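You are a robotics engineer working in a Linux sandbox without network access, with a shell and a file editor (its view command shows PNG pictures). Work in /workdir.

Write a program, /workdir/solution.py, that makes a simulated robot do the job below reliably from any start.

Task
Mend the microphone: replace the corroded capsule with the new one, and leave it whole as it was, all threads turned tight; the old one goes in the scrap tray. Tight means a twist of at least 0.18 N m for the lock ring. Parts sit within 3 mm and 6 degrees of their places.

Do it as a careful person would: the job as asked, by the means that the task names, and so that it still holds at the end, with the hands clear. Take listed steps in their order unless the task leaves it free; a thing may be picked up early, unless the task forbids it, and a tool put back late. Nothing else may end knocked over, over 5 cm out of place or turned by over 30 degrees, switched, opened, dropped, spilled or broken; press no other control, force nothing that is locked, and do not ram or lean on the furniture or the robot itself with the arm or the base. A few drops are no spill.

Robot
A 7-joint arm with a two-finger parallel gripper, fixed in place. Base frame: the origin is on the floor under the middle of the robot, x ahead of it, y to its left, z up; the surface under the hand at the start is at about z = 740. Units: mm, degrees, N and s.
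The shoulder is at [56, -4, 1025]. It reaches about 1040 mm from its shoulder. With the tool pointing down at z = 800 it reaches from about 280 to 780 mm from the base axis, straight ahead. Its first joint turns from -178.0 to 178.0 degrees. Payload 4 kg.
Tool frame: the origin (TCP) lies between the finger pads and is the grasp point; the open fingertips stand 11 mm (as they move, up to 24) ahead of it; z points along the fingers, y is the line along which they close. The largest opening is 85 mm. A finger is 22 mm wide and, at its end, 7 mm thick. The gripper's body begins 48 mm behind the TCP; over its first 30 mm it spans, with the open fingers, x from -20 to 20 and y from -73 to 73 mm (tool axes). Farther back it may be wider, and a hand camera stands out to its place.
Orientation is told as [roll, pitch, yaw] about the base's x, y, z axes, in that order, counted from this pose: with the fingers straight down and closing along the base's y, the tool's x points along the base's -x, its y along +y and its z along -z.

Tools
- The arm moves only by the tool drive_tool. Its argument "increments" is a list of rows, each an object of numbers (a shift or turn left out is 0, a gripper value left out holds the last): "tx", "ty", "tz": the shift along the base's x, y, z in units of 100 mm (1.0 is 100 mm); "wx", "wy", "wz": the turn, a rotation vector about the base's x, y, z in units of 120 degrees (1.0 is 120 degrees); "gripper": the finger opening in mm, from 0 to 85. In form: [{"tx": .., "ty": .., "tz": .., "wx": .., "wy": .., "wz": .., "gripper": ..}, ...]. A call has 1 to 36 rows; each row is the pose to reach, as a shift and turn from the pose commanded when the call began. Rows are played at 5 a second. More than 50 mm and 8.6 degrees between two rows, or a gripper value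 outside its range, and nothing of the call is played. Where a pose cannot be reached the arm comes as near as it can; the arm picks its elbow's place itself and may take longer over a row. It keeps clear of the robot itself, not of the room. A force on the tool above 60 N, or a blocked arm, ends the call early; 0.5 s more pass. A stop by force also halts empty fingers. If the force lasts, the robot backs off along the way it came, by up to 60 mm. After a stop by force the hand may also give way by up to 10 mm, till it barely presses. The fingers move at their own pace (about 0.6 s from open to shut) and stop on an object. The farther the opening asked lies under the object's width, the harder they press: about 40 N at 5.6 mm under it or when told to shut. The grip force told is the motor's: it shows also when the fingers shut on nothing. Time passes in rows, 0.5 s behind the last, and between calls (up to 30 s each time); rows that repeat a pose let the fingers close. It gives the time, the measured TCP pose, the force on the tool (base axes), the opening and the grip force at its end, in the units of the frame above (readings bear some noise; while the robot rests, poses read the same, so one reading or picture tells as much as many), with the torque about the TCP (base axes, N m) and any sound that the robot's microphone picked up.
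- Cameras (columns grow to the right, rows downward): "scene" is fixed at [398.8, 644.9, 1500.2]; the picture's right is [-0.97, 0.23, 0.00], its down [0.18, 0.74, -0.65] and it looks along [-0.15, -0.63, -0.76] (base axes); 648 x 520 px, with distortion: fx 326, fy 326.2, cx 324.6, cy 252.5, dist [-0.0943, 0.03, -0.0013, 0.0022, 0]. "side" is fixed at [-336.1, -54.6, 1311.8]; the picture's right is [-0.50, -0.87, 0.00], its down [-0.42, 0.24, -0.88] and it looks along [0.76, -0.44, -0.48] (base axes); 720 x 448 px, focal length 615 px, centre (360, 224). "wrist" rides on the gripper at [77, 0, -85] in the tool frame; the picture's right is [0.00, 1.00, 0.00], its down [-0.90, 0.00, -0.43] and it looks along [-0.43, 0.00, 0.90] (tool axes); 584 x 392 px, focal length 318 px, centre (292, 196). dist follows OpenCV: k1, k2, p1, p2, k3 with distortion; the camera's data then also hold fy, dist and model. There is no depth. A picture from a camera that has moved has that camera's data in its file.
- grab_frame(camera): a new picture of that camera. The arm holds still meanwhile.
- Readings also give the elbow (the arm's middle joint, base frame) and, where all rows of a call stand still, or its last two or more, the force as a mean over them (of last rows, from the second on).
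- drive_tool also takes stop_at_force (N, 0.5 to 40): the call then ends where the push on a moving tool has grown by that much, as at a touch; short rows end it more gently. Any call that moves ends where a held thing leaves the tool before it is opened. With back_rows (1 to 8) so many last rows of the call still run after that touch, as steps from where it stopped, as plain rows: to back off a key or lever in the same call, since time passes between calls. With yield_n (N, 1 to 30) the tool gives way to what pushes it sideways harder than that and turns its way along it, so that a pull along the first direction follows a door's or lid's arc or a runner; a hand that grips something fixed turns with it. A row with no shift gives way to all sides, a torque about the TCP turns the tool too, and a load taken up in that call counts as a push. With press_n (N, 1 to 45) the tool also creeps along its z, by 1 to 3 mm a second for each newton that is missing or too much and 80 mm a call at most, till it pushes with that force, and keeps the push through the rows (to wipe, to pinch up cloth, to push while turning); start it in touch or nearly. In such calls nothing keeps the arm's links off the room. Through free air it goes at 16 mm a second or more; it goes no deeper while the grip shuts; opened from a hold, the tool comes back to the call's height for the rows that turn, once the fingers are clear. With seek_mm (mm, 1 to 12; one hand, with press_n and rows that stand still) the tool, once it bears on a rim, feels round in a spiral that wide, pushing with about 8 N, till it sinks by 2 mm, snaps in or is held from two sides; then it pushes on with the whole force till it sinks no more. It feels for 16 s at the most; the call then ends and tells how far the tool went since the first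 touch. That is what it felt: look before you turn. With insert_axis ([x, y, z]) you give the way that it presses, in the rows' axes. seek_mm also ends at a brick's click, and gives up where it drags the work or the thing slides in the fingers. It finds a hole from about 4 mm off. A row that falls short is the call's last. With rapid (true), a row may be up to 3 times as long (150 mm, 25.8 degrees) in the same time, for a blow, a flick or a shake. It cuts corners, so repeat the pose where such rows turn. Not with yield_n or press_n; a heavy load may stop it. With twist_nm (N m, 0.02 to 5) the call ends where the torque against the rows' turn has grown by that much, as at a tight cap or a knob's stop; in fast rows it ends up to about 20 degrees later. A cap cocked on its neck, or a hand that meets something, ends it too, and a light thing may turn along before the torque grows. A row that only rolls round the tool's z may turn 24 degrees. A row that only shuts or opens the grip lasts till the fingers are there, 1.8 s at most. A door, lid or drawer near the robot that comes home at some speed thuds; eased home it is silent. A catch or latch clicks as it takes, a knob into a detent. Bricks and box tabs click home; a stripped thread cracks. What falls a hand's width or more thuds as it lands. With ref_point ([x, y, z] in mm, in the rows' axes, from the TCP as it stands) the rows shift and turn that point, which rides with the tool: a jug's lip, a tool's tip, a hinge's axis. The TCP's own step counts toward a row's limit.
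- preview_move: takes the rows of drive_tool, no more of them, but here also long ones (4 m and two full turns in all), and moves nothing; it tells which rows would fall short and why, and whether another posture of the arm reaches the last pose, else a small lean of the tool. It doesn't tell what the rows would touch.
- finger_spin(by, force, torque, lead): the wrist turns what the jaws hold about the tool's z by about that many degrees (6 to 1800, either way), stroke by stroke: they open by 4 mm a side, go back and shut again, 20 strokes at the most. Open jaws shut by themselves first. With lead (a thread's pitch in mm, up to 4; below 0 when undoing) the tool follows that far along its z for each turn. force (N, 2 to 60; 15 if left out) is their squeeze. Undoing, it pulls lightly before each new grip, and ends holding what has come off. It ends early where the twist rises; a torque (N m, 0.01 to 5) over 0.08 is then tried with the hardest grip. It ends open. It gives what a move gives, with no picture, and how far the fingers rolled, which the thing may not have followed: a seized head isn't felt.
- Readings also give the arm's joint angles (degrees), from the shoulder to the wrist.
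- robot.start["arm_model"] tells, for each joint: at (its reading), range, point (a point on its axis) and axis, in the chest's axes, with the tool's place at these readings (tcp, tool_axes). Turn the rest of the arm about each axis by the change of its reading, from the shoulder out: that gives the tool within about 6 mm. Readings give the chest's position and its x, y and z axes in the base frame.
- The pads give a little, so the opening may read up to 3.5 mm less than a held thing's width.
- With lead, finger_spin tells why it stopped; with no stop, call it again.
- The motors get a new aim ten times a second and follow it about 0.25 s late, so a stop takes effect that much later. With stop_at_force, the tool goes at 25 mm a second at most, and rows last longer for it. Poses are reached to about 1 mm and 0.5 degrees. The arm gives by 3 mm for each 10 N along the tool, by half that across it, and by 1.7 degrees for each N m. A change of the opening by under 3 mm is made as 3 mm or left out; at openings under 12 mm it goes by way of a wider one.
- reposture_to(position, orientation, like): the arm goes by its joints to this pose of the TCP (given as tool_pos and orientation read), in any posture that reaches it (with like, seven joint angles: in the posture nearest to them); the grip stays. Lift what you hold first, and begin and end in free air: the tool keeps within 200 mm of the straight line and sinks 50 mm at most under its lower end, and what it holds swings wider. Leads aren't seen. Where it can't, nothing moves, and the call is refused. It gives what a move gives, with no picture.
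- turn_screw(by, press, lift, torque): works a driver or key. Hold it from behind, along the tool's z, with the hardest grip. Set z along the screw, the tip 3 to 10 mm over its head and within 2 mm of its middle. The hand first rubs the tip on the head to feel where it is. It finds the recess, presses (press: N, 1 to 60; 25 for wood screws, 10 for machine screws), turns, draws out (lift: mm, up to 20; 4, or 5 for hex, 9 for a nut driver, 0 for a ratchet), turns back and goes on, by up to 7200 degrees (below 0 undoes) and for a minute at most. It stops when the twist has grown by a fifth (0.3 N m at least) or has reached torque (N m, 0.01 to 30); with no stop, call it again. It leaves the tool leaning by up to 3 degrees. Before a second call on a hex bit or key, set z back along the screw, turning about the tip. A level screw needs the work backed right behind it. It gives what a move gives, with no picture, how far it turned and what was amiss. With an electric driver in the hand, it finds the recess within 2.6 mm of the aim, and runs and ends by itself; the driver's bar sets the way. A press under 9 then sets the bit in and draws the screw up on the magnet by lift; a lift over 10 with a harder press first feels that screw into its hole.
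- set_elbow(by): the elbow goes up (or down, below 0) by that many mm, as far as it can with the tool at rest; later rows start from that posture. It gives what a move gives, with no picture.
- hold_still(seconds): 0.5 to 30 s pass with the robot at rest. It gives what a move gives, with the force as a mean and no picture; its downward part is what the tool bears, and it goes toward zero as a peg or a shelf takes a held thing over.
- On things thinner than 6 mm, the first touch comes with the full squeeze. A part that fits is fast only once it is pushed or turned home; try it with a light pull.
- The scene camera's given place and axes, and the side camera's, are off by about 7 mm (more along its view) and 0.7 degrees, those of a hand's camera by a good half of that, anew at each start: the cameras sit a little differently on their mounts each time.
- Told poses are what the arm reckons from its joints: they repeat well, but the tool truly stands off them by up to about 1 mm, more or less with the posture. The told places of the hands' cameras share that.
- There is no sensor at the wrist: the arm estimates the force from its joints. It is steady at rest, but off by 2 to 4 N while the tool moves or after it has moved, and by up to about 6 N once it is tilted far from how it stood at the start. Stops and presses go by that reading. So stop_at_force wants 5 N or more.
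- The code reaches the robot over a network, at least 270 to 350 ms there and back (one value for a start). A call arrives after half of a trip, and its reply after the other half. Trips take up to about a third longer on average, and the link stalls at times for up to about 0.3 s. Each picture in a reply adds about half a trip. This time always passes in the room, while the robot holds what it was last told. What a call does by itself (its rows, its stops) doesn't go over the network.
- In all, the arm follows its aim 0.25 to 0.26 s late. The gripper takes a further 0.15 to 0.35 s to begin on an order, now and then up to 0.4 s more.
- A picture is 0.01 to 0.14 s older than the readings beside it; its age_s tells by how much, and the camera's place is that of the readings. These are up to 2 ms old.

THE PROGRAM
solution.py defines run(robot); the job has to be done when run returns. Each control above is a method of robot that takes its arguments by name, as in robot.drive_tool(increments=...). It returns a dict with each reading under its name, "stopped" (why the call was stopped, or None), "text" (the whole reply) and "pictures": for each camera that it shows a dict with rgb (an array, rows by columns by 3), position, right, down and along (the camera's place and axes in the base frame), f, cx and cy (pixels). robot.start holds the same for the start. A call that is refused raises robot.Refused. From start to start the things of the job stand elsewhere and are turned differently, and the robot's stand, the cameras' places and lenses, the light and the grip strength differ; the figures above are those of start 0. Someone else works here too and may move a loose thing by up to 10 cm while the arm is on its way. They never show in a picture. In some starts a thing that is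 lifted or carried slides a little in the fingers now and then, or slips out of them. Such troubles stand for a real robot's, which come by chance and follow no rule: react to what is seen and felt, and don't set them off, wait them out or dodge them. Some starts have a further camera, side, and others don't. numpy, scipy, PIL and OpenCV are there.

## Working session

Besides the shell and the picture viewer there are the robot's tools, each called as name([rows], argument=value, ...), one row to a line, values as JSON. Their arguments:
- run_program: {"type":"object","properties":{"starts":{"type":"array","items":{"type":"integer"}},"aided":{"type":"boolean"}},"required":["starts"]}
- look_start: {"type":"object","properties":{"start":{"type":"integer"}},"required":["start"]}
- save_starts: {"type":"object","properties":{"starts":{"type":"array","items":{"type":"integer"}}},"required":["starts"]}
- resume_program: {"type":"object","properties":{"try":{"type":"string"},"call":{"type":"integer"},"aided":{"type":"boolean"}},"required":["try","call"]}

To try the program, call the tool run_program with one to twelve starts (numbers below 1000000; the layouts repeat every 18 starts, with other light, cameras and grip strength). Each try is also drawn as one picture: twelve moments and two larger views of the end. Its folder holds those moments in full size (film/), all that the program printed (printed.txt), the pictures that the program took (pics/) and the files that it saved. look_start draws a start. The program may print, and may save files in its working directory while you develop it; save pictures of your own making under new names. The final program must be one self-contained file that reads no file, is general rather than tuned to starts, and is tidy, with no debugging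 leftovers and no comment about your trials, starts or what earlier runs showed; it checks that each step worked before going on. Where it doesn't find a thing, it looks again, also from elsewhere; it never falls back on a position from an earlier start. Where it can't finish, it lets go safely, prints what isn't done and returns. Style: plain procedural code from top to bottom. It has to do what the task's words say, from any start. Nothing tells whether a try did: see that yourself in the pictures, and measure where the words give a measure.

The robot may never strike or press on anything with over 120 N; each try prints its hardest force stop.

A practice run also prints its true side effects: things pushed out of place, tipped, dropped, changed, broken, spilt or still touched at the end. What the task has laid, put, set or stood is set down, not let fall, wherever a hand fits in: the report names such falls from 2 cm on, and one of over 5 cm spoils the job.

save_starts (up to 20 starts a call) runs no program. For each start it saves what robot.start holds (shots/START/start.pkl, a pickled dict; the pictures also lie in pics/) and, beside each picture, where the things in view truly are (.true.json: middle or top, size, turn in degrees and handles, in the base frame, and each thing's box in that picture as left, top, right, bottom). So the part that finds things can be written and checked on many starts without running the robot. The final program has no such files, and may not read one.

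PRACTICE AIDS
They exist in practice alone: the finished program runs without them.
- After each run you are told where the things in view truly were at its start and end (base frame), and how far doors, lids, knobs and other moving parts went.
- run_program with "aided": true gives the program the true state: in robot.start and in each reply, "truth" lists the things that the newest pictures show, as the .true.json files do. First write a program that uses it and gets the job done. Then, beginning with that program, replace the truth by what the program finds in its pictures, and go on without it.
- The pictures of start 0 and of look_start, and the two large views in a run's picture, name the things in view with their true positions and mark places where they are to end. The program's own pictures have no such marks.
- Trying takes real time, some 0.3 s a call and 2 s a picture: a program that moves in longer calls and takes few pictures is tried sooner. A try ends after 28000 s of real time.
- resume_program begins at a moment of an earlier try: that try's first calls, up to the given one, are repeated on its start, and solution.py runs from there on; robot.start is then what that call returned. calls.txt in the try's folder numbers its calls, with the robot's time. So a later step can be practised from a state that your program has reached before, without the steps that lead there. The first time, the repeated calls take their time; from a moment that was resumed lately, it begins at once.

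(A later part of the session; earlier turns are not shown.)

```bash
cd /workdir && ls && wc -l src/*.py && cat src/a_base.py
```

```text
dev
lg.sh
mk.sh
pics
runs
shots
solution.py
src
start0
v
  179 src/a_base.py
  120 src/b_see.py
  147 src/c_find.py
  135 src/d_move.py
  435 src/e_job.py
 1016 total
"""Mend the microphone: swap its corroded capsule for the new one and close it up again.

Everything is found with the wrist camera, by fitting outlines of simple solids to the edges in
its pictures. A pose is a pair (position, rotation matrix); lengths are mm, angles degrees.
"""
import cv2
import numpy as np
from scipy import ndimage
from scipy.optimize import least_squares
from scipy.spatial.transform import Rotation

TABLE = 740.0
CRUISE = 945.0          # tool height at which held parts pass over the microphone
CELL, CELLS = 2.5, 400  # the map of the bench
UP = np.array([0.0, 0.0, 1.0])

state = {}   # the robot and its last reading, what the hand holds, the lens correction, the map
places = {}  # the things that stand on the bench, each with its last seen pose or None
fitted = []  # the parts that are on the microphone, the outermost last


# ---------------------------------------------------------------- geometry

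def rot(axis, degrees):
    return Rotation.from_euler(axis, degrees, degrees=True).as_matrix()


def turn_by(vector):
    return Rotation.from_rotvec(vector, degrees=True).as_matrix()


def turn_of(matrix):
    return Rotation.from_matrix(matrix).as_rotvec(degrees=True)


def wrap(degrees):
    return (degrees + 180) % 360 - 180


def heading(vector):
    return np.degrees(np.arctan2(vector[1], vector[0]))


def toward(azimuth):
    return rot('z', azimuth)[:, 0]


def at_height(point, z):
    return np.array([point[0], point[1], z])


def upright(point, yaw=0.0):
    return np.array(point, float), rot('z', yaw)


def placed(points, pose):
    return points @ pose[1].T + pose[0]


def compose(outer, inner):
    return placed(inner[0], outer), outer[1] @ inner[1]


def inverse(pose):
    return -pose[0] @ pose[1], pose[1].T


def raised(pose, by):
    return pose[0] + by * UP, pose[1]


def nudged(pose, step):
    """Shift a pose, turn it about the outer axes, and turn it about its own."""
    return pose[0] + step[:3], turn_by(step[3:6]) @ pose[1] @ turn_by(step[6:9])


def distance(pose, other):
    return np.linalg.norm(pose[0] - other[0])


def hand(azimuth, lean=0.0):
    """Fingers down and camera toward the azimuth; a lean swings the fingers to the camera's side."""
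    return rot('z', azimuth) @ np.diag([1.0, -1.0, -1.0]) @ rot('y', lean)


# ---------------------------------------------------------------- shapes

def lathe(*circles):
    angles = np.linspace(0, 2 * np.pi, 48, endpoint=False)
    return np.vstack([np.c_[r * np.cos(angles), r * np.sin(angles), np.full(48, z)] for r, z in circles])


def box(xs, ys, zs):
    return np.array([(x, y, z) for x in xs for y in ys for z in zs], float)


def lifted(model, by):
    return [(points + by * UP, tone) for points, tone in model]


# A model is a list of convex parts, each with the colour change expected across its outline.
# ANY accepts every change; a part with None only hides others. Flat parts are marks on top.
ANY, DARK, BRIGHT = (0, 0, 0), (-0.4, -0.4, -0.4), (0.4, 0.4, 0.4)
RED, YELLOW, WOOD, BLACK = (1, -0.5, -0.5), (0.5, 0.5, -1), (1, 0, -0.7), (0.3, 0, -1)
STAND = [(lathe((64.8, 0), (64.8, 10.3)), BLACK), (lathe((25, 10), (25, 80)), None)]
FOAM = [(lathe((28.6, 0), (28.6, 41.6), (17.5, 57)), RED)]
RING = [(lathe((28.3, 0), (28.3, 16)), DARK), (lathe((21.3, 16)), ANY)]
BASKET = [(lathe((24.3, 0), (24.3, 1.5)), ANY), (lathe((20.5, 2), (20.5, 53.5), (17.8, 60)), ANY)]
CAPSULE = [(lathe((16.1, -5.9), (16.1, 5.9))[:, [0, 2, 1]], ANY), (lathe((11.7, -24), (11.7, -17.5)), DARK)]
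SOCKET = [(lathe((1.9, 85)) + [x, 0, 0], DARK) for x in (-5, 5)]
HOLDER = [(box((-30, 30), (-30, 30), (0, 18)), None), (box((-30, 30), (-30, 30), (18,)), WOOD),
          (lathe((8, 18)), DARK)]
TRAY = [(box((-55, 55), (-45, 45), (0, 22)), None), (box((-55, 55), (-45, 45), (22,)), YELLOW)]

# For each thing: its model, its colour, the radius of that patch of colour and its height.
THINGS = {
    'microphone': (STAND, (60, 56, 53), 62, 10),
    'foam': (FOAM, (185, 78, 60), 27, 40),
    'ring': (RING, (58, 55, 55), 28, 12),
    'basket': (BASKET, (135, 128, 118), 21, 35),
    'holder': (HOLDER, (180, 132, 88), 30, 18),
    'tray': (TRAY, (205, 162, 59), 48, 12),
    'new capsule': (CAPSULE, (130, 92, 22), 15, 13),
    'old capsule': (CAPSULE, (85, 90, 68), 15, 13),
}

# For each part: the height of its seat on the microphone, how far above that it is clear of what
# it fits over, how far above its origin it is gripped, its width there and the opening asked.
SEAT = {'old capsule': 110, 'new capsule': 110, 'basket': 80, 'ring': 72, 'foam': 94}
ENTRY = {'old capsule': 10, 'new capsule': 10, 'basket': 47, 'ring': 68, 'foam': 46}
GRIP = {'old capsule': 10, 'new capsule': 10, 'basket': 46, 'ring': 24, 'foam': 32}
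WIDTH = {'old capsule': 12, 'new capsule': 12, 'basket': 41, 'ring': 57, 'foam': 56}
SQUEEZE = {'old capsule': 0, 'new capsule': 0, 'basket': 0, 'ring': 0, 'foam': 53}
IN_HOLDER = 42  # the height of a capsule's middle when it stands in the holder

# How far a fit may go: three shifts, three turns about outer axes, three about the thing's own.
SLIDING = (8, 8, 0, 0, 0, 0, 0, 0, 0)
TURNING = (6, 6, 0, 0, 0, 10, 0, 0, 0)
LYING = (4, 4, 0, 0, 0, 10, 2, 0, 0)


def model_of(name):
    """A thing's model, with what it carries just now."""
    if name != 'microphone':
        return THINGS[name][0]
    if not fitted:
        return STAND + SOCKET
    top = 'basket' if fitted[-1] == 'ring' else fitted[-1]
    collar = [(lathe((29, 72), (29, 88)), None)] if 'ring' in fitted else []
    return STAND + collar + lifted(BASKET[1:] if top == 'basket' else THINGS[top][0], SEAT[top])


def slack_of(name):
    if 'capsule' in name:
        return LYING
    keyed = name in ('holder', 'tray') or name == 'microphone' and 'basket' not in fitted
    return TURNING if keyed else SLIDING


def fingertip(gap):
    """How far the fingertips stand ahead of the grasp point."""
    return np.interp(gap, [12, 33, 42, 58, 72, 85], [23.8, 23, 22, 19.1, 15.7, 11])


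def finger_parts(gap):
    tip, half = fingertip(gap), gap / 2
    finger = np.vstack([box((-11, 11), (half, half + 7), (tip,)), box((-12, 12), (half, half + 13), (tip - 40,))])
    link = np.vstack([box((-14, 14), (half + 3, half + 20), (tip - 38,)), box((-20, 20), (12, 58 + gap / 5.3), (-48, -62))])
    return [finger, link, finger * [1, -1, 1], link * [1, -1, 1]]


def hand_points(gap):
    """Points all over the fingers, the knuckles, the camera and the wrist, in the tool's frame."""
    parts = finger_parts(gap) + [box((-20, 20), (-70, 70), (-60, -95)), box((60, 102), (-18, 18), (-76, -115)),
                                 box((30, 87), (-48, 48), (-136, -175))]
    shares = np.linspace(0, 1, 8)[:, None, None, None]
    points = [(part[:, None] + shares * (part - part[:, None])).reshape(-1, 3) for part in parts]
    points += [lathe((48, z))[::3] for z in range(-78, -370, -18)]
    return np.unique(np.vstack(points).round(), axis=0)
```

```bash
cd /workdir && cat src/b_see.py src/c_find.py
```

```text
# ---------------------------------------------------------------- pictures

def project(view, points, lens=None):
    lens = state['lens'] if lens is None else lens
    local = ((points - view['position']) @ view['axes'] - lens[:3]) @ turn_by(lens[3:])
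    return local[..., :2] / np.maximum(local[..., 2:], 1.0) * view['f'] + view['centre']


def sample(image, pixels):
    pixels = np.clip(pixels, -10, 5000).astype(np.float32)
    return cv2.remap(image, pixels[..., 0], pixels[..., 1], cv2.INTER_LINEAR, borderMode=cv2.BORDER_REPLICATE)


def silhouette(view, parts, pose, margin):
    mask = np.zeros(view['image'].shape[:2], np.uint8)
    for points in parts:
        pixels = np.clip(project(view, placed(points, pose)), -5000, 5000)
        cv2.fillConvexPoly(mask, cv2.convexHull(pixels.round().astype(np.int32)), 1)
    return cv2.dilate(mask, np.ones((2 * margin + 1, 2 * margin + 1), np.uint8))


def make_view(picture, tool, gap):
    view = {'image': cv2.GaussianBlur(picture['rgb'].astype(np.float32), (0, 0), 0.7), 'tool': tool,
            'position': np.array(picture['position']), 'f': picture['f'],
            'axes': np.c_[picture['right'], picture['down'], picture['along']],
            'centre': np.array([picture['cx'], picture['cy']]) - 0.5}
    hidden = silhouette(view, finger_parts(gap), tool, 4)
    hidden[:4] = hidden[-4:] = hidden[:, :4] = hidden[:, -4:] = 1
    view['fingers'] = hidden.astype(np.float32)
    if state['held']:
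        hidden |= silhouette(view, [points for points, _ in model_of(state['held'])], compose(tool, state['hold']), 10)
    view['hidden'] = hidden.astype(np.float32)
    return view


def look():
    picture = state['robot'].grab_frame(camera='wrist')['pictures']['wrist']
    return make_view(picture, tool_pose(), state['reading']['finger_gap'])


def outline(view, model, pose):
    """Visible points on the model's outline: in its own frame, as pixels, their normals, their tones."""
    hulls = []
    for k, (points, tone) in enumerate(model):
        world = placed(points, pose)
        pixels = project(view, world)
        order = cv2.convexHull(pixels.astype(np.float32), returnPoints=False)[:, 0]
        depth = np.linalg.norm(world.mean(0) - view['position']) if np.ptp(points[:, 2]) else -k
        sides = np.roll(pixels[order], -1, 0) - pixels[order]
        lengths = np.linalg.norm(sides, axis=1) + 1e-9
        hulls.append((depth, points[order], pixels[order], sides[:, ::-1] * [1, -1] / lengths[:, None], lengths, tone))
    found = []
    for depth, points, _, normals, lengths, tone in hulls:
        if tone is None:
            continue
        ends = np.cumsum(lengths)
        way = np.linspace(0, ends[-1], int(np.clip(ends[-1] / 4, 16, 160)), endpoint=False) + 0.5
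        k = np.minimum(np.searchsorted(ends, way), len(ends) - 1)
        spots = points[k] + (1 - (ends[k] - way) / lengths[k])[:, None] * (np.roll(points, -1, 0) - points)[k]
        pixels = project(view, placed(spots, pose))
        visible = sample(view['hidden'], pixels[None])[0] == 0
        for other_depth, _, corners, outward, _, _ in hulls:
            if other_depth < depth:
                visible &= (pixels @ outward.T - (corners * outward).sum(1)).max(1) > 2
        found.append(np.c_[spots, pixels, normals[k], np.tile(tone, (len(k), 1))][visible])
    return np.split(np.vstack(found), [3, 5, 7], axis=1)


def edges(view, pixels, normals, tones, reach):
    """For each outline point the offset to the best edge within reach, and a weight from 0 to 1."""
    steps = np.arange(-reach - 1.5, reach + 1.6, 0.5)
    line = pixels[:, None] + steps[:, None] * normals[:, None]
    sideways = normals[:, None, ::-1] * [1, -1]
    colours = sum(sample(view['image'], line + k * sideways) for k in (-1.3, 0, 1.3)) / 3
    change = colours[:, :-4] - colours[:, 4:]
    strength = np.where(tones.any(1)[:, None], (change * tones[:, None]).sum(2), 0.6 * np.linalg.norm(change, axis=2))
    steps = steps[2:-2]
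    peaks = (strength[:, 1:-1] >= strength[:, :-2]) & (strength[:, 1:-1] >= strength[:, 2:])
    k = np.argmax(peaks * strength[:, 1:-1] * np.exp(-0.7 * (steps[1:-1] / reach) ** 2), 1) + 1
    before, best, after = (strength[np.arange(len(k)), k + d] for d in (-1, 0, 1))
    offsets = steps[k] + 0.5 * np.clip((after - before) / np.maximum(2 * (2 * best - before - after), 1e-6), -1, 1)
    return offsets, np.clip(best / 12 - 0.2, 0, 1) * (best >= before) * (best >= after)


def match(views, model, pose, reach):
    matches = []
    for view in views:
        spots, pixels, normals, tones = outline(view, model, pose)
        if len(spots):
            matches.append((view, spots, pixels, normals) + edges(view, pixels, normals, tones, reach))
    return matches


def agreement(views, model, pose, tolerance=1.5):
    """The share of the model's outline that lies on edges."""
    scores = [weights * np.exp(-(offsets / tolerance) ** 2) for *_, offsets, weights in match(views, model, pose, 2 * tolerance)]
    return sum(s.sum() for s in scores) / (sum(len(s) for s in scores) + 5)


def fit(views, model, pose, slack, reaches=(6, 4, 2.5, 2.5), lens_slack=(0,) * 6):
    """Move the pose, and the lens if it has slack, until the outline lies on the edges."""
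    scale, lens = np.r_[slack, lens_slack], state['lens']
    free = (np.eye(15) * scale)[scale > 0]
    x = np.zeros(len(free))

    def misses(x):
        step = x @ free
        trial = nudged(pose, step)
        return np.concatenate([x] + [
            weights * (((project(view, placed(spots, trial), lens + step[9:]) - pixels) * normals).sum(1) - offsets)
            for view, spots, pixels, normals, offsets, weights in matches])

    for reach in reaches:
        matches = match(views, model, nudged(pose, x @ free), reach)
        x = least_squares(misses, x, loss='cauchy', f_scale=reach / 4, max_nfev=12).x
        state['lens'] = lens + (x @ free)[9:]
    pose = nudged(pose, x @ free)
    return pose, agreement(views, model, pose)


# ---------------------------------------------------------------- finding things

def tint(colours):
    """Log colour as warmth, redness and brightness."""
    r, g, b = np.moveaxis(np.log(np.asarray(colours, np.float32) + 6), -1, 0)
    return np.stack([r - b, r - g, g], -1)


def centre_map(point):
    ticks = (np.arange(CELLS) - CELLS / 2) * CELL
    state['grid'] = np.stack(np.broadcast_arrays(ticks[:, None], ticks[None], 0.0), -1) + at_height(point, TABLE)


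def cell_of(points):
    cells = np.round((points[..., :2] - state['grid'][0, 0, :2]) / CELL).astype(int)
    return tuple(np.moveaxis(np.clip(cells, 0, CELLS - 1), -1, 0))


def laid_flat(view, image, height):
    """An image that belongs to the view, thrown onto the map at a height; and where that is in sight."""
    pixels = project(view, state['grid'] + height * UP)
    return sample(image, pixels), sample(view['hidden'], pixels) == 0


def patches(views, colour, radius, height, within):
    """The spots on the map that look most like a round patch of this colour."""
    total, count = np.zeros((2, CELLS, CELLS), np.float32)
    for view in views:
        likeness = np.exp(-0.5 * (((tint(view['image']) - tint(colour)) / [0.25, 0.13, 0.5]) ** 2).sum(-1))
        flat, seen = laid_flat(view, likeness.astype(np.float32), height)
        total += flat * seen
        count += seen
    likeness = total / (count + 0.3)
    score = cv2.GaussianBlur(likeness, (0, 0), 0.55 * radius / CELL) - cv2.GaussianBlur(likeness, (0, 0), 1.1 * radius / CELL)
    score *= within & (score == ndimage.maximum_filter(score, int(radius / CELL)))
    best = np.argsort(-score, axis=None)[:5]
    return state['grid'].reshape(-1, 3)[best[score.flat[best] > 0.25 * score.max()]]


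def resting_poses(name, spot):
    """Some of the poses in which a thing may rest near a spot."""
    if name == 'new capsule' and places['holder'] and distance(upright(spot), places['holder']) < 20:
        return [upright(spot + [x, y, IN_HOLDER], yaw) for x in (-2, 2) for y in (-2, 2) for yaw in range(0, 180, 12)]
    if 'capsule' in name:
        return [(spot + 9 * UP, rot('xz', (100, yaw))) for yaw in range(0, 360, 20)]
    if name in ('holder', 'tray'):
        return [upright(spot, yaw) for yaw in range(0, 180, 10)]
    steps = np.linspace(-0.45, 0.45, 7) * THINGS[name][2]
    return [upright(spot + [x, y, 0]) for x in steps for y in steps]


def search(views, name, within=True):
    """The pose in which a thing rests on the bench, or None."""
    model, best, quality = model_of(name), None, 0.48
    spots = list(patches(views, *THINGS[name][1:], within))
    if name == 'new capsule' and places['holder']:
        spots.append(places['holder'][0])
    for spot in spots:
        for pose in sorted(resting_poses(name, spot), key=lambda pose: -agreement(views, model, pose, 3))[:2]:
            pose, found = fit(views, model, pose, slack_of(name), (7, 4, 2.5))
            if found > quality:
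                best, quality = pose, found
    return best


def find_mat(views):
    """The mat under the microphone: its middle, its axes (x away from the robot) and its half sizes."""
    total, count = np.zeros((CELLS, CELLS, 3)), np.zeros((CELLS, CELLS, 1))
    for view in views:
        flat, seen = laid_flat(view, tint(view['image']), 0)
        total += flat * seen[..., None]
        count += seen[..., None]
    tints = cv2.GaussianBlur(total / np.maximum(count, 1), (0, 0), 1)
    around = abs(np.linalg.norm(state['grid'] - places['microphone'][0], axis=-1) - 100) < 25
    warmth = np.percentile(tints[around, 0], 30)
    labels, _ = ndimage.label(ndimage.binary_opening(abs(tints[..., 0] - warmth) < 0.09, iterations=2))
    cells = labels == np.bincount(labels[around & (labels > 0)]).argmax()
    middle, sizes, angle = cv2.minAreaRect(state['grid'][cells][:, :2].astype(np.float32))
    quarters = round((heading(middle) - angle) / 90)
    state['mat'] = upright(at_height(middle, TABLE), angle + 90 * quarters), np.roll(sizes, quarters) / 2


def off_mat(points):
    """How far points lie outside the mat; below zero on it."""
    pose, halves = state['mat']
    return (abs(placed(points, inverse(pose))[..., :2]) - halves).max(-1)


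def bare_ground(view):
    """The pixels that show bare mat or bench: smooth areas that reach the mat or its sides."""
    logs = cv2.GaussianBlur(np.log(view['image'] + 10), (0, 0), 1.0)
    slope = np.hypot(*(np.linalg.norm(cv2.Sobel(logs, -1, *d) / 8, axis=2) for d in ((1, 0), (0, 1))))
    pose, (deep, wide) = state['mat']
    seeds = silhouette(view, [box((-deep, deep - 10), (-wide - 20, wide + 20), (0,))], pose, 0) > view['hidden']
    limit = 2.2 * np.median(slope[seeds]) + 0.012 if seeds.any() else 0
    labels, count = ndimage.label(cv2.erode(np.uint8((slope < limit) & (view['hidden'] == 0)), np.ones((3, 3))))
    tints, ground = tint(view['image']), np.zeros(count + 1, bool)
    for label in np.flatnonzero(np.bincount(labels[seeds], minlength=1)[1:] > 120) + 1:
        warmth, redness, brightness = np.median(tints[labels == label], 0)
        ground[label] = -0.4 < warmth < 0.42 and brightness > np.median(tints[seeds, 2]) - 0.45
    mask = cv2.dilate(np.uint8(ground[labels]), cv2.getStructuringElement(cv2.MORPH_ELLIPSE, (9, 9)))
    return cv2.morphologyEx(mask, cv2.MORPH_CLOSE, cv2.getStructuringElement(cv2.MORPH_ELLIPSE, (7, 7)))


def map_clutter(views):
    """How high unknown things may stand: all space is taken but that through which ground was seen."""
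    masks = []
    for view in views:
        mask = bare_ground(view)
        for name, pose in places.items():
            if pose:
                mask |= silhouette(view, [points for points, _ in model_of(name)], pose, 6)
        masks.append(mask.astype(np.float32))
    heights = np.zeros((CELLS, CELLS))
    for height in range(6, 80, 8):
        free = np.zeros((CELLS, CELLS), bool)
        for view, mask in zip(views, masks):
            flat, seen = laid_flat(view, mask, height)
            free |= seen & (flat > 0.5)
        heights[~ndimage.binary_closing(free, border_value=1)] = height + 8 if height < 78 else np.inf
    pose, (deep, wide) = state['mat']
    back, side, _ = np.moveaxis(placed(state['grid'], inverse(pose)), -1, 0)
    leaning = 1.5 * (back - deep)
    highest = np.where(off_mat(state['grid']) < 5, 25, np.maximum(leaning, 86) * (back > -deep))
    card = np.maximum(leaning, 0) * (abs(side) < wide + 15)
    state['clutter'] = np.where(card > 0, card, np.minimum(heights, highest))


def free_room(but):
    """For each height, in steps of 5, the distance from each cell to what stands there; below zero inside it."""
    heights = state['clutter'].copy()
    solids = [placed(points, pose) for name, pose in places.items() if pose and name not in but for points, _ in model_of(name)]
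    for points in solids:
        mask = np.zeros((CELLS, CELLS), np.uint8)
        cv2.fillConvexPoly(mask, cv2.convexHull(np.stack(cell_of(points)[::-1], -1).astype(np.int32)), 1)
        heights = np.maximum(heights, mask * (points[:, 2].max() - TABLE + 2))
    layers = [np.uint8(heights > level) for level in range(0, 330, 5)]
    return CELL * np.array([cv2.distanceTransform(1 - taken, cv2.DIST_L2, 5).clip(0, 99)
                            - cv2.distanceTransform(taken, cv2.DIST_L2, 5).clip(0, 99) for taken in layers])


def clearance(room, points, pose):
    world = placed(points, pose)
    levels = np.clip((world[:, 2] - TABLE) // 5, 0, len(room) - 1).astype(int)
    return room[(levels,) + cell_of(world)].min()
```

```bash
cd /workdir && cat src/d_move.py
```

```text
# ---------------------------------------------------------------- moving

def tool_pose():
    reading = state['reading']
    return np.array(reading['tool_pos'], float), rot('xyz', reading['orientation']) @ hand(180)


def measure_arm(start):
    joints = np.array(start['arm_model']['point'], float)
    state['shoulder'] = at_height(joints[0], joints[1, 2]) @ np.array(start['chest axes']) + start['chest position']
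    state['links'] = [np.linalg.norm(a - b) for a, b in
                      ((joints[1], joints[3]), (joints[3], joints[5]), (joints[5], start['arm_model']['tcp']))]


def outward(point):
    """The azimuth in which the arm points to get there."""
    return heading(point - state['shoulder'])


def wrist_of(tool):
    return tool[0] - state['links'][2] * tool[1][:, 2] - state['shoulder']


def swing_and_azimuth(rotation):
    """Split a tool's rotation into a lean and the camera's azimuth without that lean."""
    axis = np.cross(-UP, rotation[:, 2])
    swing = axis * np.degrees(np.arccos(np.clip(-rotation[2, 2], -1, 1))) / (np.linalg.norm(axis) + 1e-12)
    return swing, heading(turn_by(-swing) @ rotation[:, 0])


def comfortable(tool):
    """Whether the arm, elbow up, takes this pose well inside the ranges of its joints."""
    upper, lower, _ = state['links']
    wrist = wrist_of(tool)
    span = np.linalg.norm(wrist)
    if not 290 < span < upper + lower - 20 or np.hypot(*wrist[:2]) < 220:
        return False
    rise = np.arcsin(wrist[2] / span) - np.arccos((span ** 2 + lower ** 2 - upper ** 2) / (2 * span * lower))
    forearm = np.cos(rise) * toward(heading(wrist)) + np.sin(rise) * UP
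    hinge = np.cross(tool[1][:, 2], forearm)
    bend = np.degrees(np.arccos(forearm @ tool[1][:, 2]))
    roll = np.degrees(np.arctan2(-hinge @ tool[1][:, 0], hinge @ tool[1][:, 1]))
    twist = wrap(swing_and_azimuth(tool[1])[1] - outward(tool[0]))
    return 22 < bend < 108 and max(abs(roll), abs(twist)) < 163 and abs(roll - twist) < 100


def eased(tool):
    """The pose with the fingers swung outward as far as the arm needs to reach it."""
    point, rotation = tool
    for _ in range(100):
        if np.linalg.norm(wrist_of((point, rotation))) < sum(state['links'][:2]) - 16:
            break
        rotation = turn_by(0.5 * toward(outward(point) - 90)) @ rotation
    return point, rotation


def note(reading, aim=None):
    """Keep a reading, and with it the commanded pose as the mean of what the last readings tell of it."""
    state['reading'] = reading
    now = tool_pose()
    if aim is None or distance(aim, now) > 2.5:
        state['aim'], state['calls'] = now, 1
    else:
        state['calls'] += 1
        share = 1 / min(state['calls'], 8)
        state['aim'] = aim[0] + share * (now[0] - aim[0]), turn_by(share * turn_of(now[1] @ aim[1].T)) @ aim[1]
    return reading


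def drive(poses, gap=None, origin=None, **options):
    """Play poses as rows, each a step from the commanded pose."""
    point, rotation = origin or state['aim']
    rows = []
    for to, turned in poses:
        steps = np.r_[(to - point) / 100, turn_of(turned @ rotation.T) / 120]
        rows.append(dict(zip(('tx', 'ty', 'tz', 'wx', 'wy', 'wz'), steps.tolist())))
        if gap is not None:
            rows[-1]['gripper'] = float(gap)
    reading = state['robot'].drive_tool(increments=rows, **options)
    return note(reading, None if reading['stopped'] or 'press_n' in options else poses[-1])


def move(goal, step=30.0, turn_step=7.0, **options):
    """A short, straight move."""
    point, rotation = state['aim']
    shift, turn = goal[0] - point, turn_of(goal[1] @ rotation.T)
    count = int(np.clip(np.ceil(max(np.linalg.norm(shift) / step, np.linalg.norm(turn) / turn_step)), 1, 36))
    return drive([(point + share * shift, turn_by(share * turn) @ rotation)
                  for share in np.arange(1, count + 1) / count], **options)


def rise(by, **options):
    return move(raised(state['aim'], by), **options)


def roll(by, **options):
    return move((state['aim'][0], rot('z', by) @ state['aim'][1]), **options)


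def set_gap(gap):
    return drive([state['aim']] * 3, gap)


def travel(goal, gap=None):
    """Go up, across with the hand upright and the wrist turning within its range, and down to the goal."""
    start = state['aim']
    (swing, azimuth), (last_swing, last_azimuth) = swing_and_azimuth(start[1]), swing_and_azimuth(goal[1])
    joint = state['reading']['joint angles'][6]
    first = np.r_[start[0], swing, joint + wrap(azimuth - outward(start[0]) - joint)]
    last = np.r_[goal[0], last_swing, wrap(last_azimuth - outward(goal[0]))]
    stops = [first, last]
    if np.linalg.norm(last[:2] - first[:2]) > 20 or np.linalg.norm(last[3:] - first[3:]) > 15:
        above, over = (np.r_[stop[:2], max(stop[2], CRUISE), stop[3:]] for stop in stops)
        level = np.r_[1, 1, 1, 0, 0, 0, 1] if np.linalg.norm(last_swing - swing) > 30 or abs(last[6] - first[6]) > 60 else 1
        stops = [first, above, above * level, over * level, over, last]
    poses = [start]
    for stop, following in zip(stops, stops[1:]):
        way = np.linspace(stop, following, int(np.linalg.norm((following - stop) * ([0.2] * 3 + [1] * 4))) + 2)
        way = [eased((at[:3], turn_by(at[3:6]) @ hand(outward(at[:3]) + at[6]))) for at in way]
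        for here, ahead in zip(way, way[1:]):
            if distance(ahead, poses[-1]) > 40 or np.linalg.norm(turn_of(ahead[1] @ poses[-1][1].T)) > 8:
                poses.append(here)
        poses.append(way[-1])
    for done in range(0, len(poses) - 1, 20):
        if drive(poses[done + 1:done + 21], gap, poses[done])['stopped']:
            raise RuntimeError('the arm was stopped on its way: ' + state['reading']['stopped'])


def descend(goal, beyond=0.0):
    """Feel down to the goal, and slowly beyond it; tell how far above the goal the tool ends."""
    if not beyond or state['aim'][0][2] - goal[0][2] < 9 or not move(raised(goal, 6), stop_at_force=8)['stopped']:
        move(raised(goal, -beyond), 2.0 if beyond else 30.0, stop_at_force=7)
    return tool_pose()[0][2] - goal[0][2]
```

```bash
cd /workdir && cat src/e_job.py
```

```text
# ---------------------------------------------------------------- keeping track of the bench

def look_from(point, azimuth, lean=0.0):
    travel((point, hand(azimuth, lean)))
    return look()


def overview(pose, spread=1.0):
    """High pictures of the bench around a pose whose x points away from the robot."""
    spots = [(-90, -210 * spread, 360), (40, 0, 360), (-110, 150 * spread, 360)]
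    if (state['aim'][0] - pose[0]) @ pose[1][:, 1] > 0:
        spots.reverse()
    return [look_from(placed(np.array(spot), pose), heading(pose[1][:, 0]), 25) for spot in spots]


def find_microphone():
    """Look along the bench for the microphone, and learn from it how the camera sits on the hand."""
    first, model, lens_slack = outward(state['aim'][0]), model_of('microphone'), (4, 4, 4, 0.5, 0.5, 0.5)
    for turn in (0, 30, -30, 60, -60, 95, -95, 130, -130):
        state['lens'] = np.zeros(6)
        azimuth = np.clip(first + turn, -160, 160)
        view = look_from(at_height(state['shoulder'] + 430 * toward(azimuth), TABLE + 400), azimuth, 25)
        centre_map(view['position'])
        pose = search([view], 'microphone')
        if not pose:
            continue
        azimuth = outward(pose[0])
        views = overview(upright(pose[0], azimuth))
        pose, quality = fit(views, model, pose, SLIDING, (12, 7, 4, 2.5), lens_slack)
        if quality < 0.55:
            continue
        state['lens'] = np.zeros(6)
        near = [look_from(pose[0] + height * UP + aside * toward(azimuth + twist + 90), azimuth + twist, lean)
                for twist, height, aside, lean in ((0, 220, 0, 25), (45, 280, 70, 0), (135, 205, 0, 0),
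                                                   (-45, 205, 0, 0), (-135, 280, -70, 0))]
        pose, quality = fit(near, model, pose, SLIDING, (14, 8, 4, 2.5), lens_slack)
        if quality > 0.7:
            places['microphone'] = pose
            centre_map(pose[0])
            find_mat(views)
            centre_map(state['mat'][0][0])
            return
    raise RuntimeError('the microphone was not found')


def survey(spread=1.0):
    """Find every thing anew and map what stands around."""
    views = state['views'] = overview(state['mat'][0], spread)
    for name, pose in places.items():
        if not pose or fit(views, model_of(name), pose, slack_of(name), (4, 2.5))[1] < 0.5:
            places[name] = search(views, name, off_mat(state['grid']) < 160 * spread) or pose
    map_clutter(views)


def refit(views, name):
    """Bring a thing's pose up to date; tell whether it is still about where it was."""
    pose, model = places[name], model_of(name)
    if name == 'microphone' and 'basket' not in fitted:
        pose = fit(views, STAND, pose, SLIDING)[0]
        pose = max((upright(pose[0], yaw) for yaw in range(0, 180, 6)), key=lambda pose: agreement(views, model[2:], pose, 2))
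    pose, quality = fit(views, model, pose, slack_of(name), (9, 5, 2.5, 2.5))
    if quality < 0.5 or distance(pose, places[name]) > 10:
        return False
    places[name] = pose
    return True


def locate(name, both_sides=False):
    """Measure a thing's pose from just above it, and search for it if it is not where it was."""
    for spread in (1.0, 1.0, 1.7, 0.3, None):
        if places[name]:
            spot = places[name][0]
            top = max(points[:, 2].max() for points, _ in model_of(name))
            height = TABLE + top + 42 if name == 'microphone' and not state['held'] else CRUISE
            side = 90 if state['reading']['joint angles'][6] > 0 else -90
            views = [look_from(at_height(spot, height), outward(spot) + twist)
                     for twist in ((side, -side) if both_sides or spread != 1 else (0,))]
            if refit(views, name):
                return views
        if spread:
            survey(spread)
    raise RuntimeError(f'the {name} was not found')


def spots_on_mat(margin, spacing):
    spots = state['grid'][::spacing, ::spacing].reshape(-1, 3)
    return spots[off_mat(spots) < -margin]


def workable(tool):
    return comfortable(tool) and comfortable(raised(tool, 50))


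def best_of(choices, lack):
    """The choice with the highest score, which comes first in it."""
    if not choices:
        raise RuntimeError(lack)
    return max(choices, key=lambda choice: choice[0])


# ---------------------------------------------------------------- holding things

def gripping(width):
    reading = state['reading']
    return abs(reading['finger_gap'] - width) < 4.5 and reading['finger_force'] > 1.5


def close_on(name, pose, tool, width):
    """Go down around a thing and grip it; on a miss, open and go back up."""
    opening = state['reading']['finger_gap']
    move(raised(tool, state['aim'][0][2] - tool[0][2]))
    if descend(tool) < 2.5:
        set_gap(SQUEEZE[name])
        if gripping(width):
            point, rotation = compose(inverse(state['aim']), pose)
            state.update(held=name, hold=(point * [1, 0, 1], rotation), width=width)
            return True
        set_gap(opening)
    rise(50)
    return False


def pick_up(name, tool, opening, width):
    """Take a thing off the bench, after a last look from just above it."""
    grasp = compose(inverse(places[name]), tool)
    travel(raised(tool, 45), opening)
    pose, quality = fit([look()], model_of(name), places[name], slack_of(name)[:6] + (0, 0, 0))
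    if quality < 0.4 or distance(pose, places[name]) > 5 or not close_on(name, pose, compose(pose, grasp), width):
        return False
    del places[name]
    return True


def carry(tool):
    """Travel with the held thing; tell whether it is still in the hand."""
    travel(tool)
    if not gripping(state['width']):
        places[state['held']], state['held'] = None, None
        set_gap(85)
    return bool(state['held'])


def measure_hold(view, slack):
    """See how the held thing sits between the fingers."""
    point, rotation = view['tool']
    view = dict(view, hidden=view['fingers'], position=(view['position'] - point) @ rotation, axes=rotation.T @ view['axes'])
    pose, quality = fit([view], model_of(state['held']), state['hold'], slack, (10, 6, 4, 2.5))
    if quality > 0.45:
        state['hold'] = pose


def let_go(opening):
    set_gap(opening)
    state['held'] = None
    rise(50)


def set_down(tool, opening):
    """Lower the held thing onto the bench, where the tool's pose would leave it, and let go."""
    name = state['held']
    if carry(raised(tool, 20)):
        descend(tool, 6)
        point, rotation = compose(state['aim'], state['hold'])
        height, tilt = (9, 100) if 'capsule' in name else (0, 0)
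        places[name] = at_height(point, TABLE + height), rot('xz', (tilt, heading(rotation[:, 0])))
        let_go(opening)


def parking(name):
    """The tool's pose that sets a part down on a free spot of the mat."""
    room, points, choices = free_room([]), hand_points(WIDTH[name] + 22), []
    for spot in spots_on_mat(45, 8):
        around = clearance(room, lathe((30, 2)), upright(spot))
        for twist in (0, -45, 45, -90, 90):
            tool = spot + GRIP[name] * UP, hand(outward(spot) + twist)
            if around > 5 and workable(tool):
                margin = min(around, clearance(room, points, tool) + 10, 35)
                choices.append((margin - distance(upright(spot), places['microphone']) / 15 - abs(twist) / 45, tool))
    return best_of(choices, f'there is no room for the {name}')[1]


# ---------------------------------------------------------------- loose capsules

def standing(pose):
    return pose[1][2, 2] > 0.9


def capsule_grasp(pose, turn, lean, along):
    """The tool's pose around a lying capsule, fingertips just off the bench, so far along it from its disc."""
    pins = heading(-pose[1][:, 2])
    rotation = hand(pins + turn, lean)
    aside = -6.5 * lean / 55
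    depth = (6.5 - (11 - abs(aside)) * np.sin(np.radians(abs(lean)))) / np.cos(np.radians(lean))
    return pose[0] + along * toward(pins) - rotation @ [aside, 0, 23.2 - depth], rotation


def steep_grasp(room, pose):
    """The roomiest way to take a lying capsule from above: the tool's pose, the opening and the width."""
    choices = []
    for along, opening, width, turns in ((0, 46, 33, (-15, 0, 15)), (0, 40, 33, (0,)), (26, 36, 24, (0,))):
        points = hand_points(opening)
        tips = points[:, 2] > 0
        for turn in [side + turn for side in (0, 180) for turn in turns]:
            for lean in range(-30, 31, 10):
                tool = capsule_grasp(pose, turn, lean, along)
                if workable(tool):
                    margin = min(clearance(room, points[tips], tool) + 6, clearance(room, points[~tips], tool), 16)
                    choices.append((margin + opening / 6 - abs(lean) / 10 - abs(wrap(2 * turn)) / 15, tool, opening, width))
    return best_of(choices, 'a capsule lies out of reach')[1:]


def face_grasps(pose):
    """The two ways to take a standing capsule by its faces."""
    return [(pose[0] + GRIP['new capsule'] * UP, hand(heading(pose[1][:, 0]) + side)) for side in (0, 180)]


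def roomy_spot(room, pose, hold):
    """A pose in which to lay the new capsule so that it can be taken aslant."""
    points, choices = hand_points(46), []
    for spot in spots_on_mat(35, 10):
        around = clearance(room, lathe((40, -8)), upright(at_height(spot, pose[0][2])))
        for yaw in range(0, 360, 20) if around > 0 else ():
            there = at_height(spot, pose[0][2]), rot('z', yaw) @ pose[1]
            tools = capsule_grasp(there, 0, 55, 0), compose(there, inverse(hold))
            if all(workable(tool) for tool in tools):
                margin = min([30, around + 10] + [clearance(room, points, tool) for tool in tools])
                choices.append((margin - distance(there, places['holder']) / 40, there))
    return best_of(choices, 'there is no room to turn the new capsule up')[1]


def pose_in_holder(room, hold):
    """The pose, standing in the holder, that leaves most room for the hand that brings the capsule."""
    points, choices = hand_points(50), []
    for yaw in range(0, 360, 10):
        pose = upright(places['holder'][0] + IN_HOLDER * UP, yaw)
        tool = compose(pose, inverse(hold))
        if workable(tool):
            later = max(clearance(room, points, each) for each in face_grasps(pose))
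            choices.append((min(clearance(room, points, tool), 25) + min(later - 8, 0), pose))
    return best_of([choice for choice in choices if choice[0] > -15], 'there is no room at the holder')[1]


def stand_capsule():
    """Get the new capsule to stand in its holder, pins down."""
    for _ in range(8):
        close = locate('new capsule', not (places['new capsule'] and standing(places['new capsule'])))
        pose = places['new capsule']
        if standing(pose):
            return
        map_clutter(close + state['views'])
        room = free_room(['new capsule'])
        tool = capsule_grasp(pose, 0, 55, 0)
        if not workable(tool) or clearance(room, hand_points(46), tool) < 10:
            tool, opening, width = steep_grasp(room, pose)
            there = roomy_spot(room, pose, compose(inverse(tool), pose))
            if pick_up('new capsule', tool, opening, width):
                set_down(compose(there, inverse(state['hold'])), 46)
            continue
        locate('holder')
        goal = pose_in_holder(room, compose(inverse(tool), pose))
        if not pick_up('new capsule', tool, 46, 33) or not carry(raised(compose(goal, inverse(state['hold'])), 35)):
            continue
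        measure_hold(look(), (3, 0.5, 3, 0, 5, 0, 0, 5, 0))
        final = compose(goal, inverse(state['hold']))
        move(raised(final, 20))
        if descend(final, 5) < 4:
            places['new capsule'] = goal
            let_go(50)
        else:
            set_down(compose(pose, inverse(state['hold'])), 46)
    raise RuntimeError('the new capsule could not be stood up')


# ---------------------------------------------------------------- the parts of the microphone

def seat_of(name):
    point, rotation = raised(places['microphone'], SEAT[name])
    return point, rotation if 'capsule' in name else np.eye(3)


def least_twisted(tools):
    return min(tools, key=lambda tool: abs(wrap(heading(tool[1][:, 0]) - outward(tool[0]))))


def grip_fitted(name):
    """Grip a part that is on the microphone."""
    for _ in range(3):
        locate('microphone')
        pose = seat_of(name)
        tool = least_twisted(face_grasps(pose)) if 'capsule' in name else (pose[0] + GRIP[name] * UP, hand(outward(pose[0])))
        travel((at_height(tool[0], state['aim'][0][2]), tool[1]), WIDTH[name] + 24)
        if close_on(name, pose, tool, WIDTH[name]):
            return
    raise RuntimeError(f'the {name} could not be gripped')


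def lift_off(name):
    """Draw the held part straight up until it is clear of the microphone."""
    if rise(ENTRY[name] + 12, stop_at_force=12)['stopped']:
        raise RuntimeError(f'the {name} does not come off')
    fitted.remove(name)


def unscrew():
    """Loosen the ring while pressing the microphone onto the mat, then spin it off."""
    rise(-7)
    roll(60)
    rise(7)
    for _ in range(4):
        if note(state['robot'].finger_spin(by=-1800, force=30, lead=-1))['finger_force'] > 10:
            return
    raise RuntimeError('the ring does not come off its thread')


def screw_tight():
    for _ in range(3):
        if note(state['robot'].finger_spin(by=900, force=20, lead=1, torque=0.25))['stopped']:
            set_gap(0)
            rise(-5)
            tight = roll(-36, turn_step=1.5, twist_nm=0.3)['stopped']
            rise(3)
            if tight:
                return
    raise RuntimeError('the ring does not get tight')


def take_off(name):
    survey()
    tool = parking(name)
    grip_fitted(name)
    if name == 'ring':
        unscrew()
    lift_off(name)
    set_down(tool, WIDTH[name] + 22)


def in_tray():
    views = locate('tray')
    inside = (abs(placed(state['grid'], inverse(places['tray']))[..., :2]) < [48, 38]).all(-1)
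    flat, seen = laid_flat(views[0], tint(views[0]['image']), 14)
    return (inside & seen & (flat[..., 0] < 0.7)).sum() * CELL ** 2 > 200


def scrap_old_capsule():
    locate('tray')
    grip_fitted('old capsule')
    rise(25, step=2)
    lift_off('old capsule')
    spot = places['tray'][0] + (37.5 + GRIP['old capsule']) * UP
    tool = eased(raised(least_twisted([(spot, hand(heading(places['tray'][1][:, 1]) + side)) for side in (0, 180)]), 30))
    if carry(tool):
        descend(raised(tool, -30), 15)
        let_go(40)
    if not in_tray():
        raise RuntimeError('the old capsule is not in the tray')


def bring_down(name):
    """Bring the held part down onto the microphone; tell how far above its seat it came to rest."""
    seat = seat_of(name)
    tools = [compose((seat[0], rot('z', side) @ seat[1]), inverse(state['hold'])) for side in (0, 180)]
    tool = tools[0] if 'capsule' not in name and comfortable(tools[0]) else least_twisted(tools)
    if not carry(raised(tool, ENTRY[name] + 25)):
        return None
    hold = state['hold']
    measure_hold(look(), (3, 0.5, 3, 0, 5, 0, 0, 0, 0))
    state['hold'] = hold
    move(raised(tool, ENTRY[name] + 8))
    return descend(raised(tool, ENTRY[name] * ('capsule' in name)), 4)


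def part_error(name):
    views = locate('microphone', True)
    seat = seat_of(name)
    model = BASKET[1:] if name == 'basket' else THINGS[name][0]
    pose, quality = fit(views, model, seat, (1, 1, 4, 2, 2, 0, 0, 0, 0), (12, 7, 4, 2.5))
    return distance(pose, seat), quality


def fit_new_capsule():
    locate('microphone', True)
    stand_capsule()
    room, points = free_room(['new capsule']), hand_points(32)
    tool = best_of([(min(clearance(room, points, tool), 15) - abs(wrap(heading(tool[1][:, 0]) - outward(tool[0]))) / 90, tool)
                    for tool in face_grasps(places['new capsule']) if workable(tool)], 'the holder is out of reach')[1]
    if not pick_up('new capsule', tool, 32, 12):
        raise RuntimeError('miss')
    bring_down('new capsule')
    for force in (20, 32, 45):
        if 'snap' in drive([state['aim']] * 10, press_n=force)['text']:
            break
    rise(state['reading']['ft_force'][2] / 2)
    fitted.append('new capsule')
    let_go(40)
    part_error('new capsule')


def put_back(name):
    locate(name)
    room, points, pose = free_room([name]), hand_points(WIDTH[name] + 22), places[name]
    tools = [(pose[0] + GRIP[name] * UP, hand(outward(pose[0]) + twist)) for twist in (0, -45, 45, -90, 90, -135, 135)]
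    tool = best_of([(min(clearance(room, points, tool), 15), tool) for tool in tools if workable(tool)], f'the {name} is out of reach')[1]
    if not pick_up(name, tool, WIDTH[name] + 22, WIDTH[name]):
        raise RuntimeError('miss')
    bring_down(name)
    if name == 'ring':
        screw_tight()
    fitted.append(name)
    let_go(WIDTH[name] + 22)
    part_error(name)


def begin(robot):
    state.update(robot=robot, lens=np.zeros(6), held=None)
    places.clear()
    places.update(dict.fromkeys(('microphone', 'holder', 'tray', 'new capsule')))
    fitted[:] = ['old capsule', 'basket', 'ring', 'foam']
    note(robot.start)
    measure_arm(robot.start)


def run(robot):
    begin(robot)
    find_microphone()
    survey()
    stand_capsule()
    for name in ('foam', 'ring', 'basket'):
        take_off(name)
    scrap_old_capsule()
    fit_new_capsule()
    for name in ('basket', 'ring', 'foam'):
        put_back(name)
    rise(120)
```

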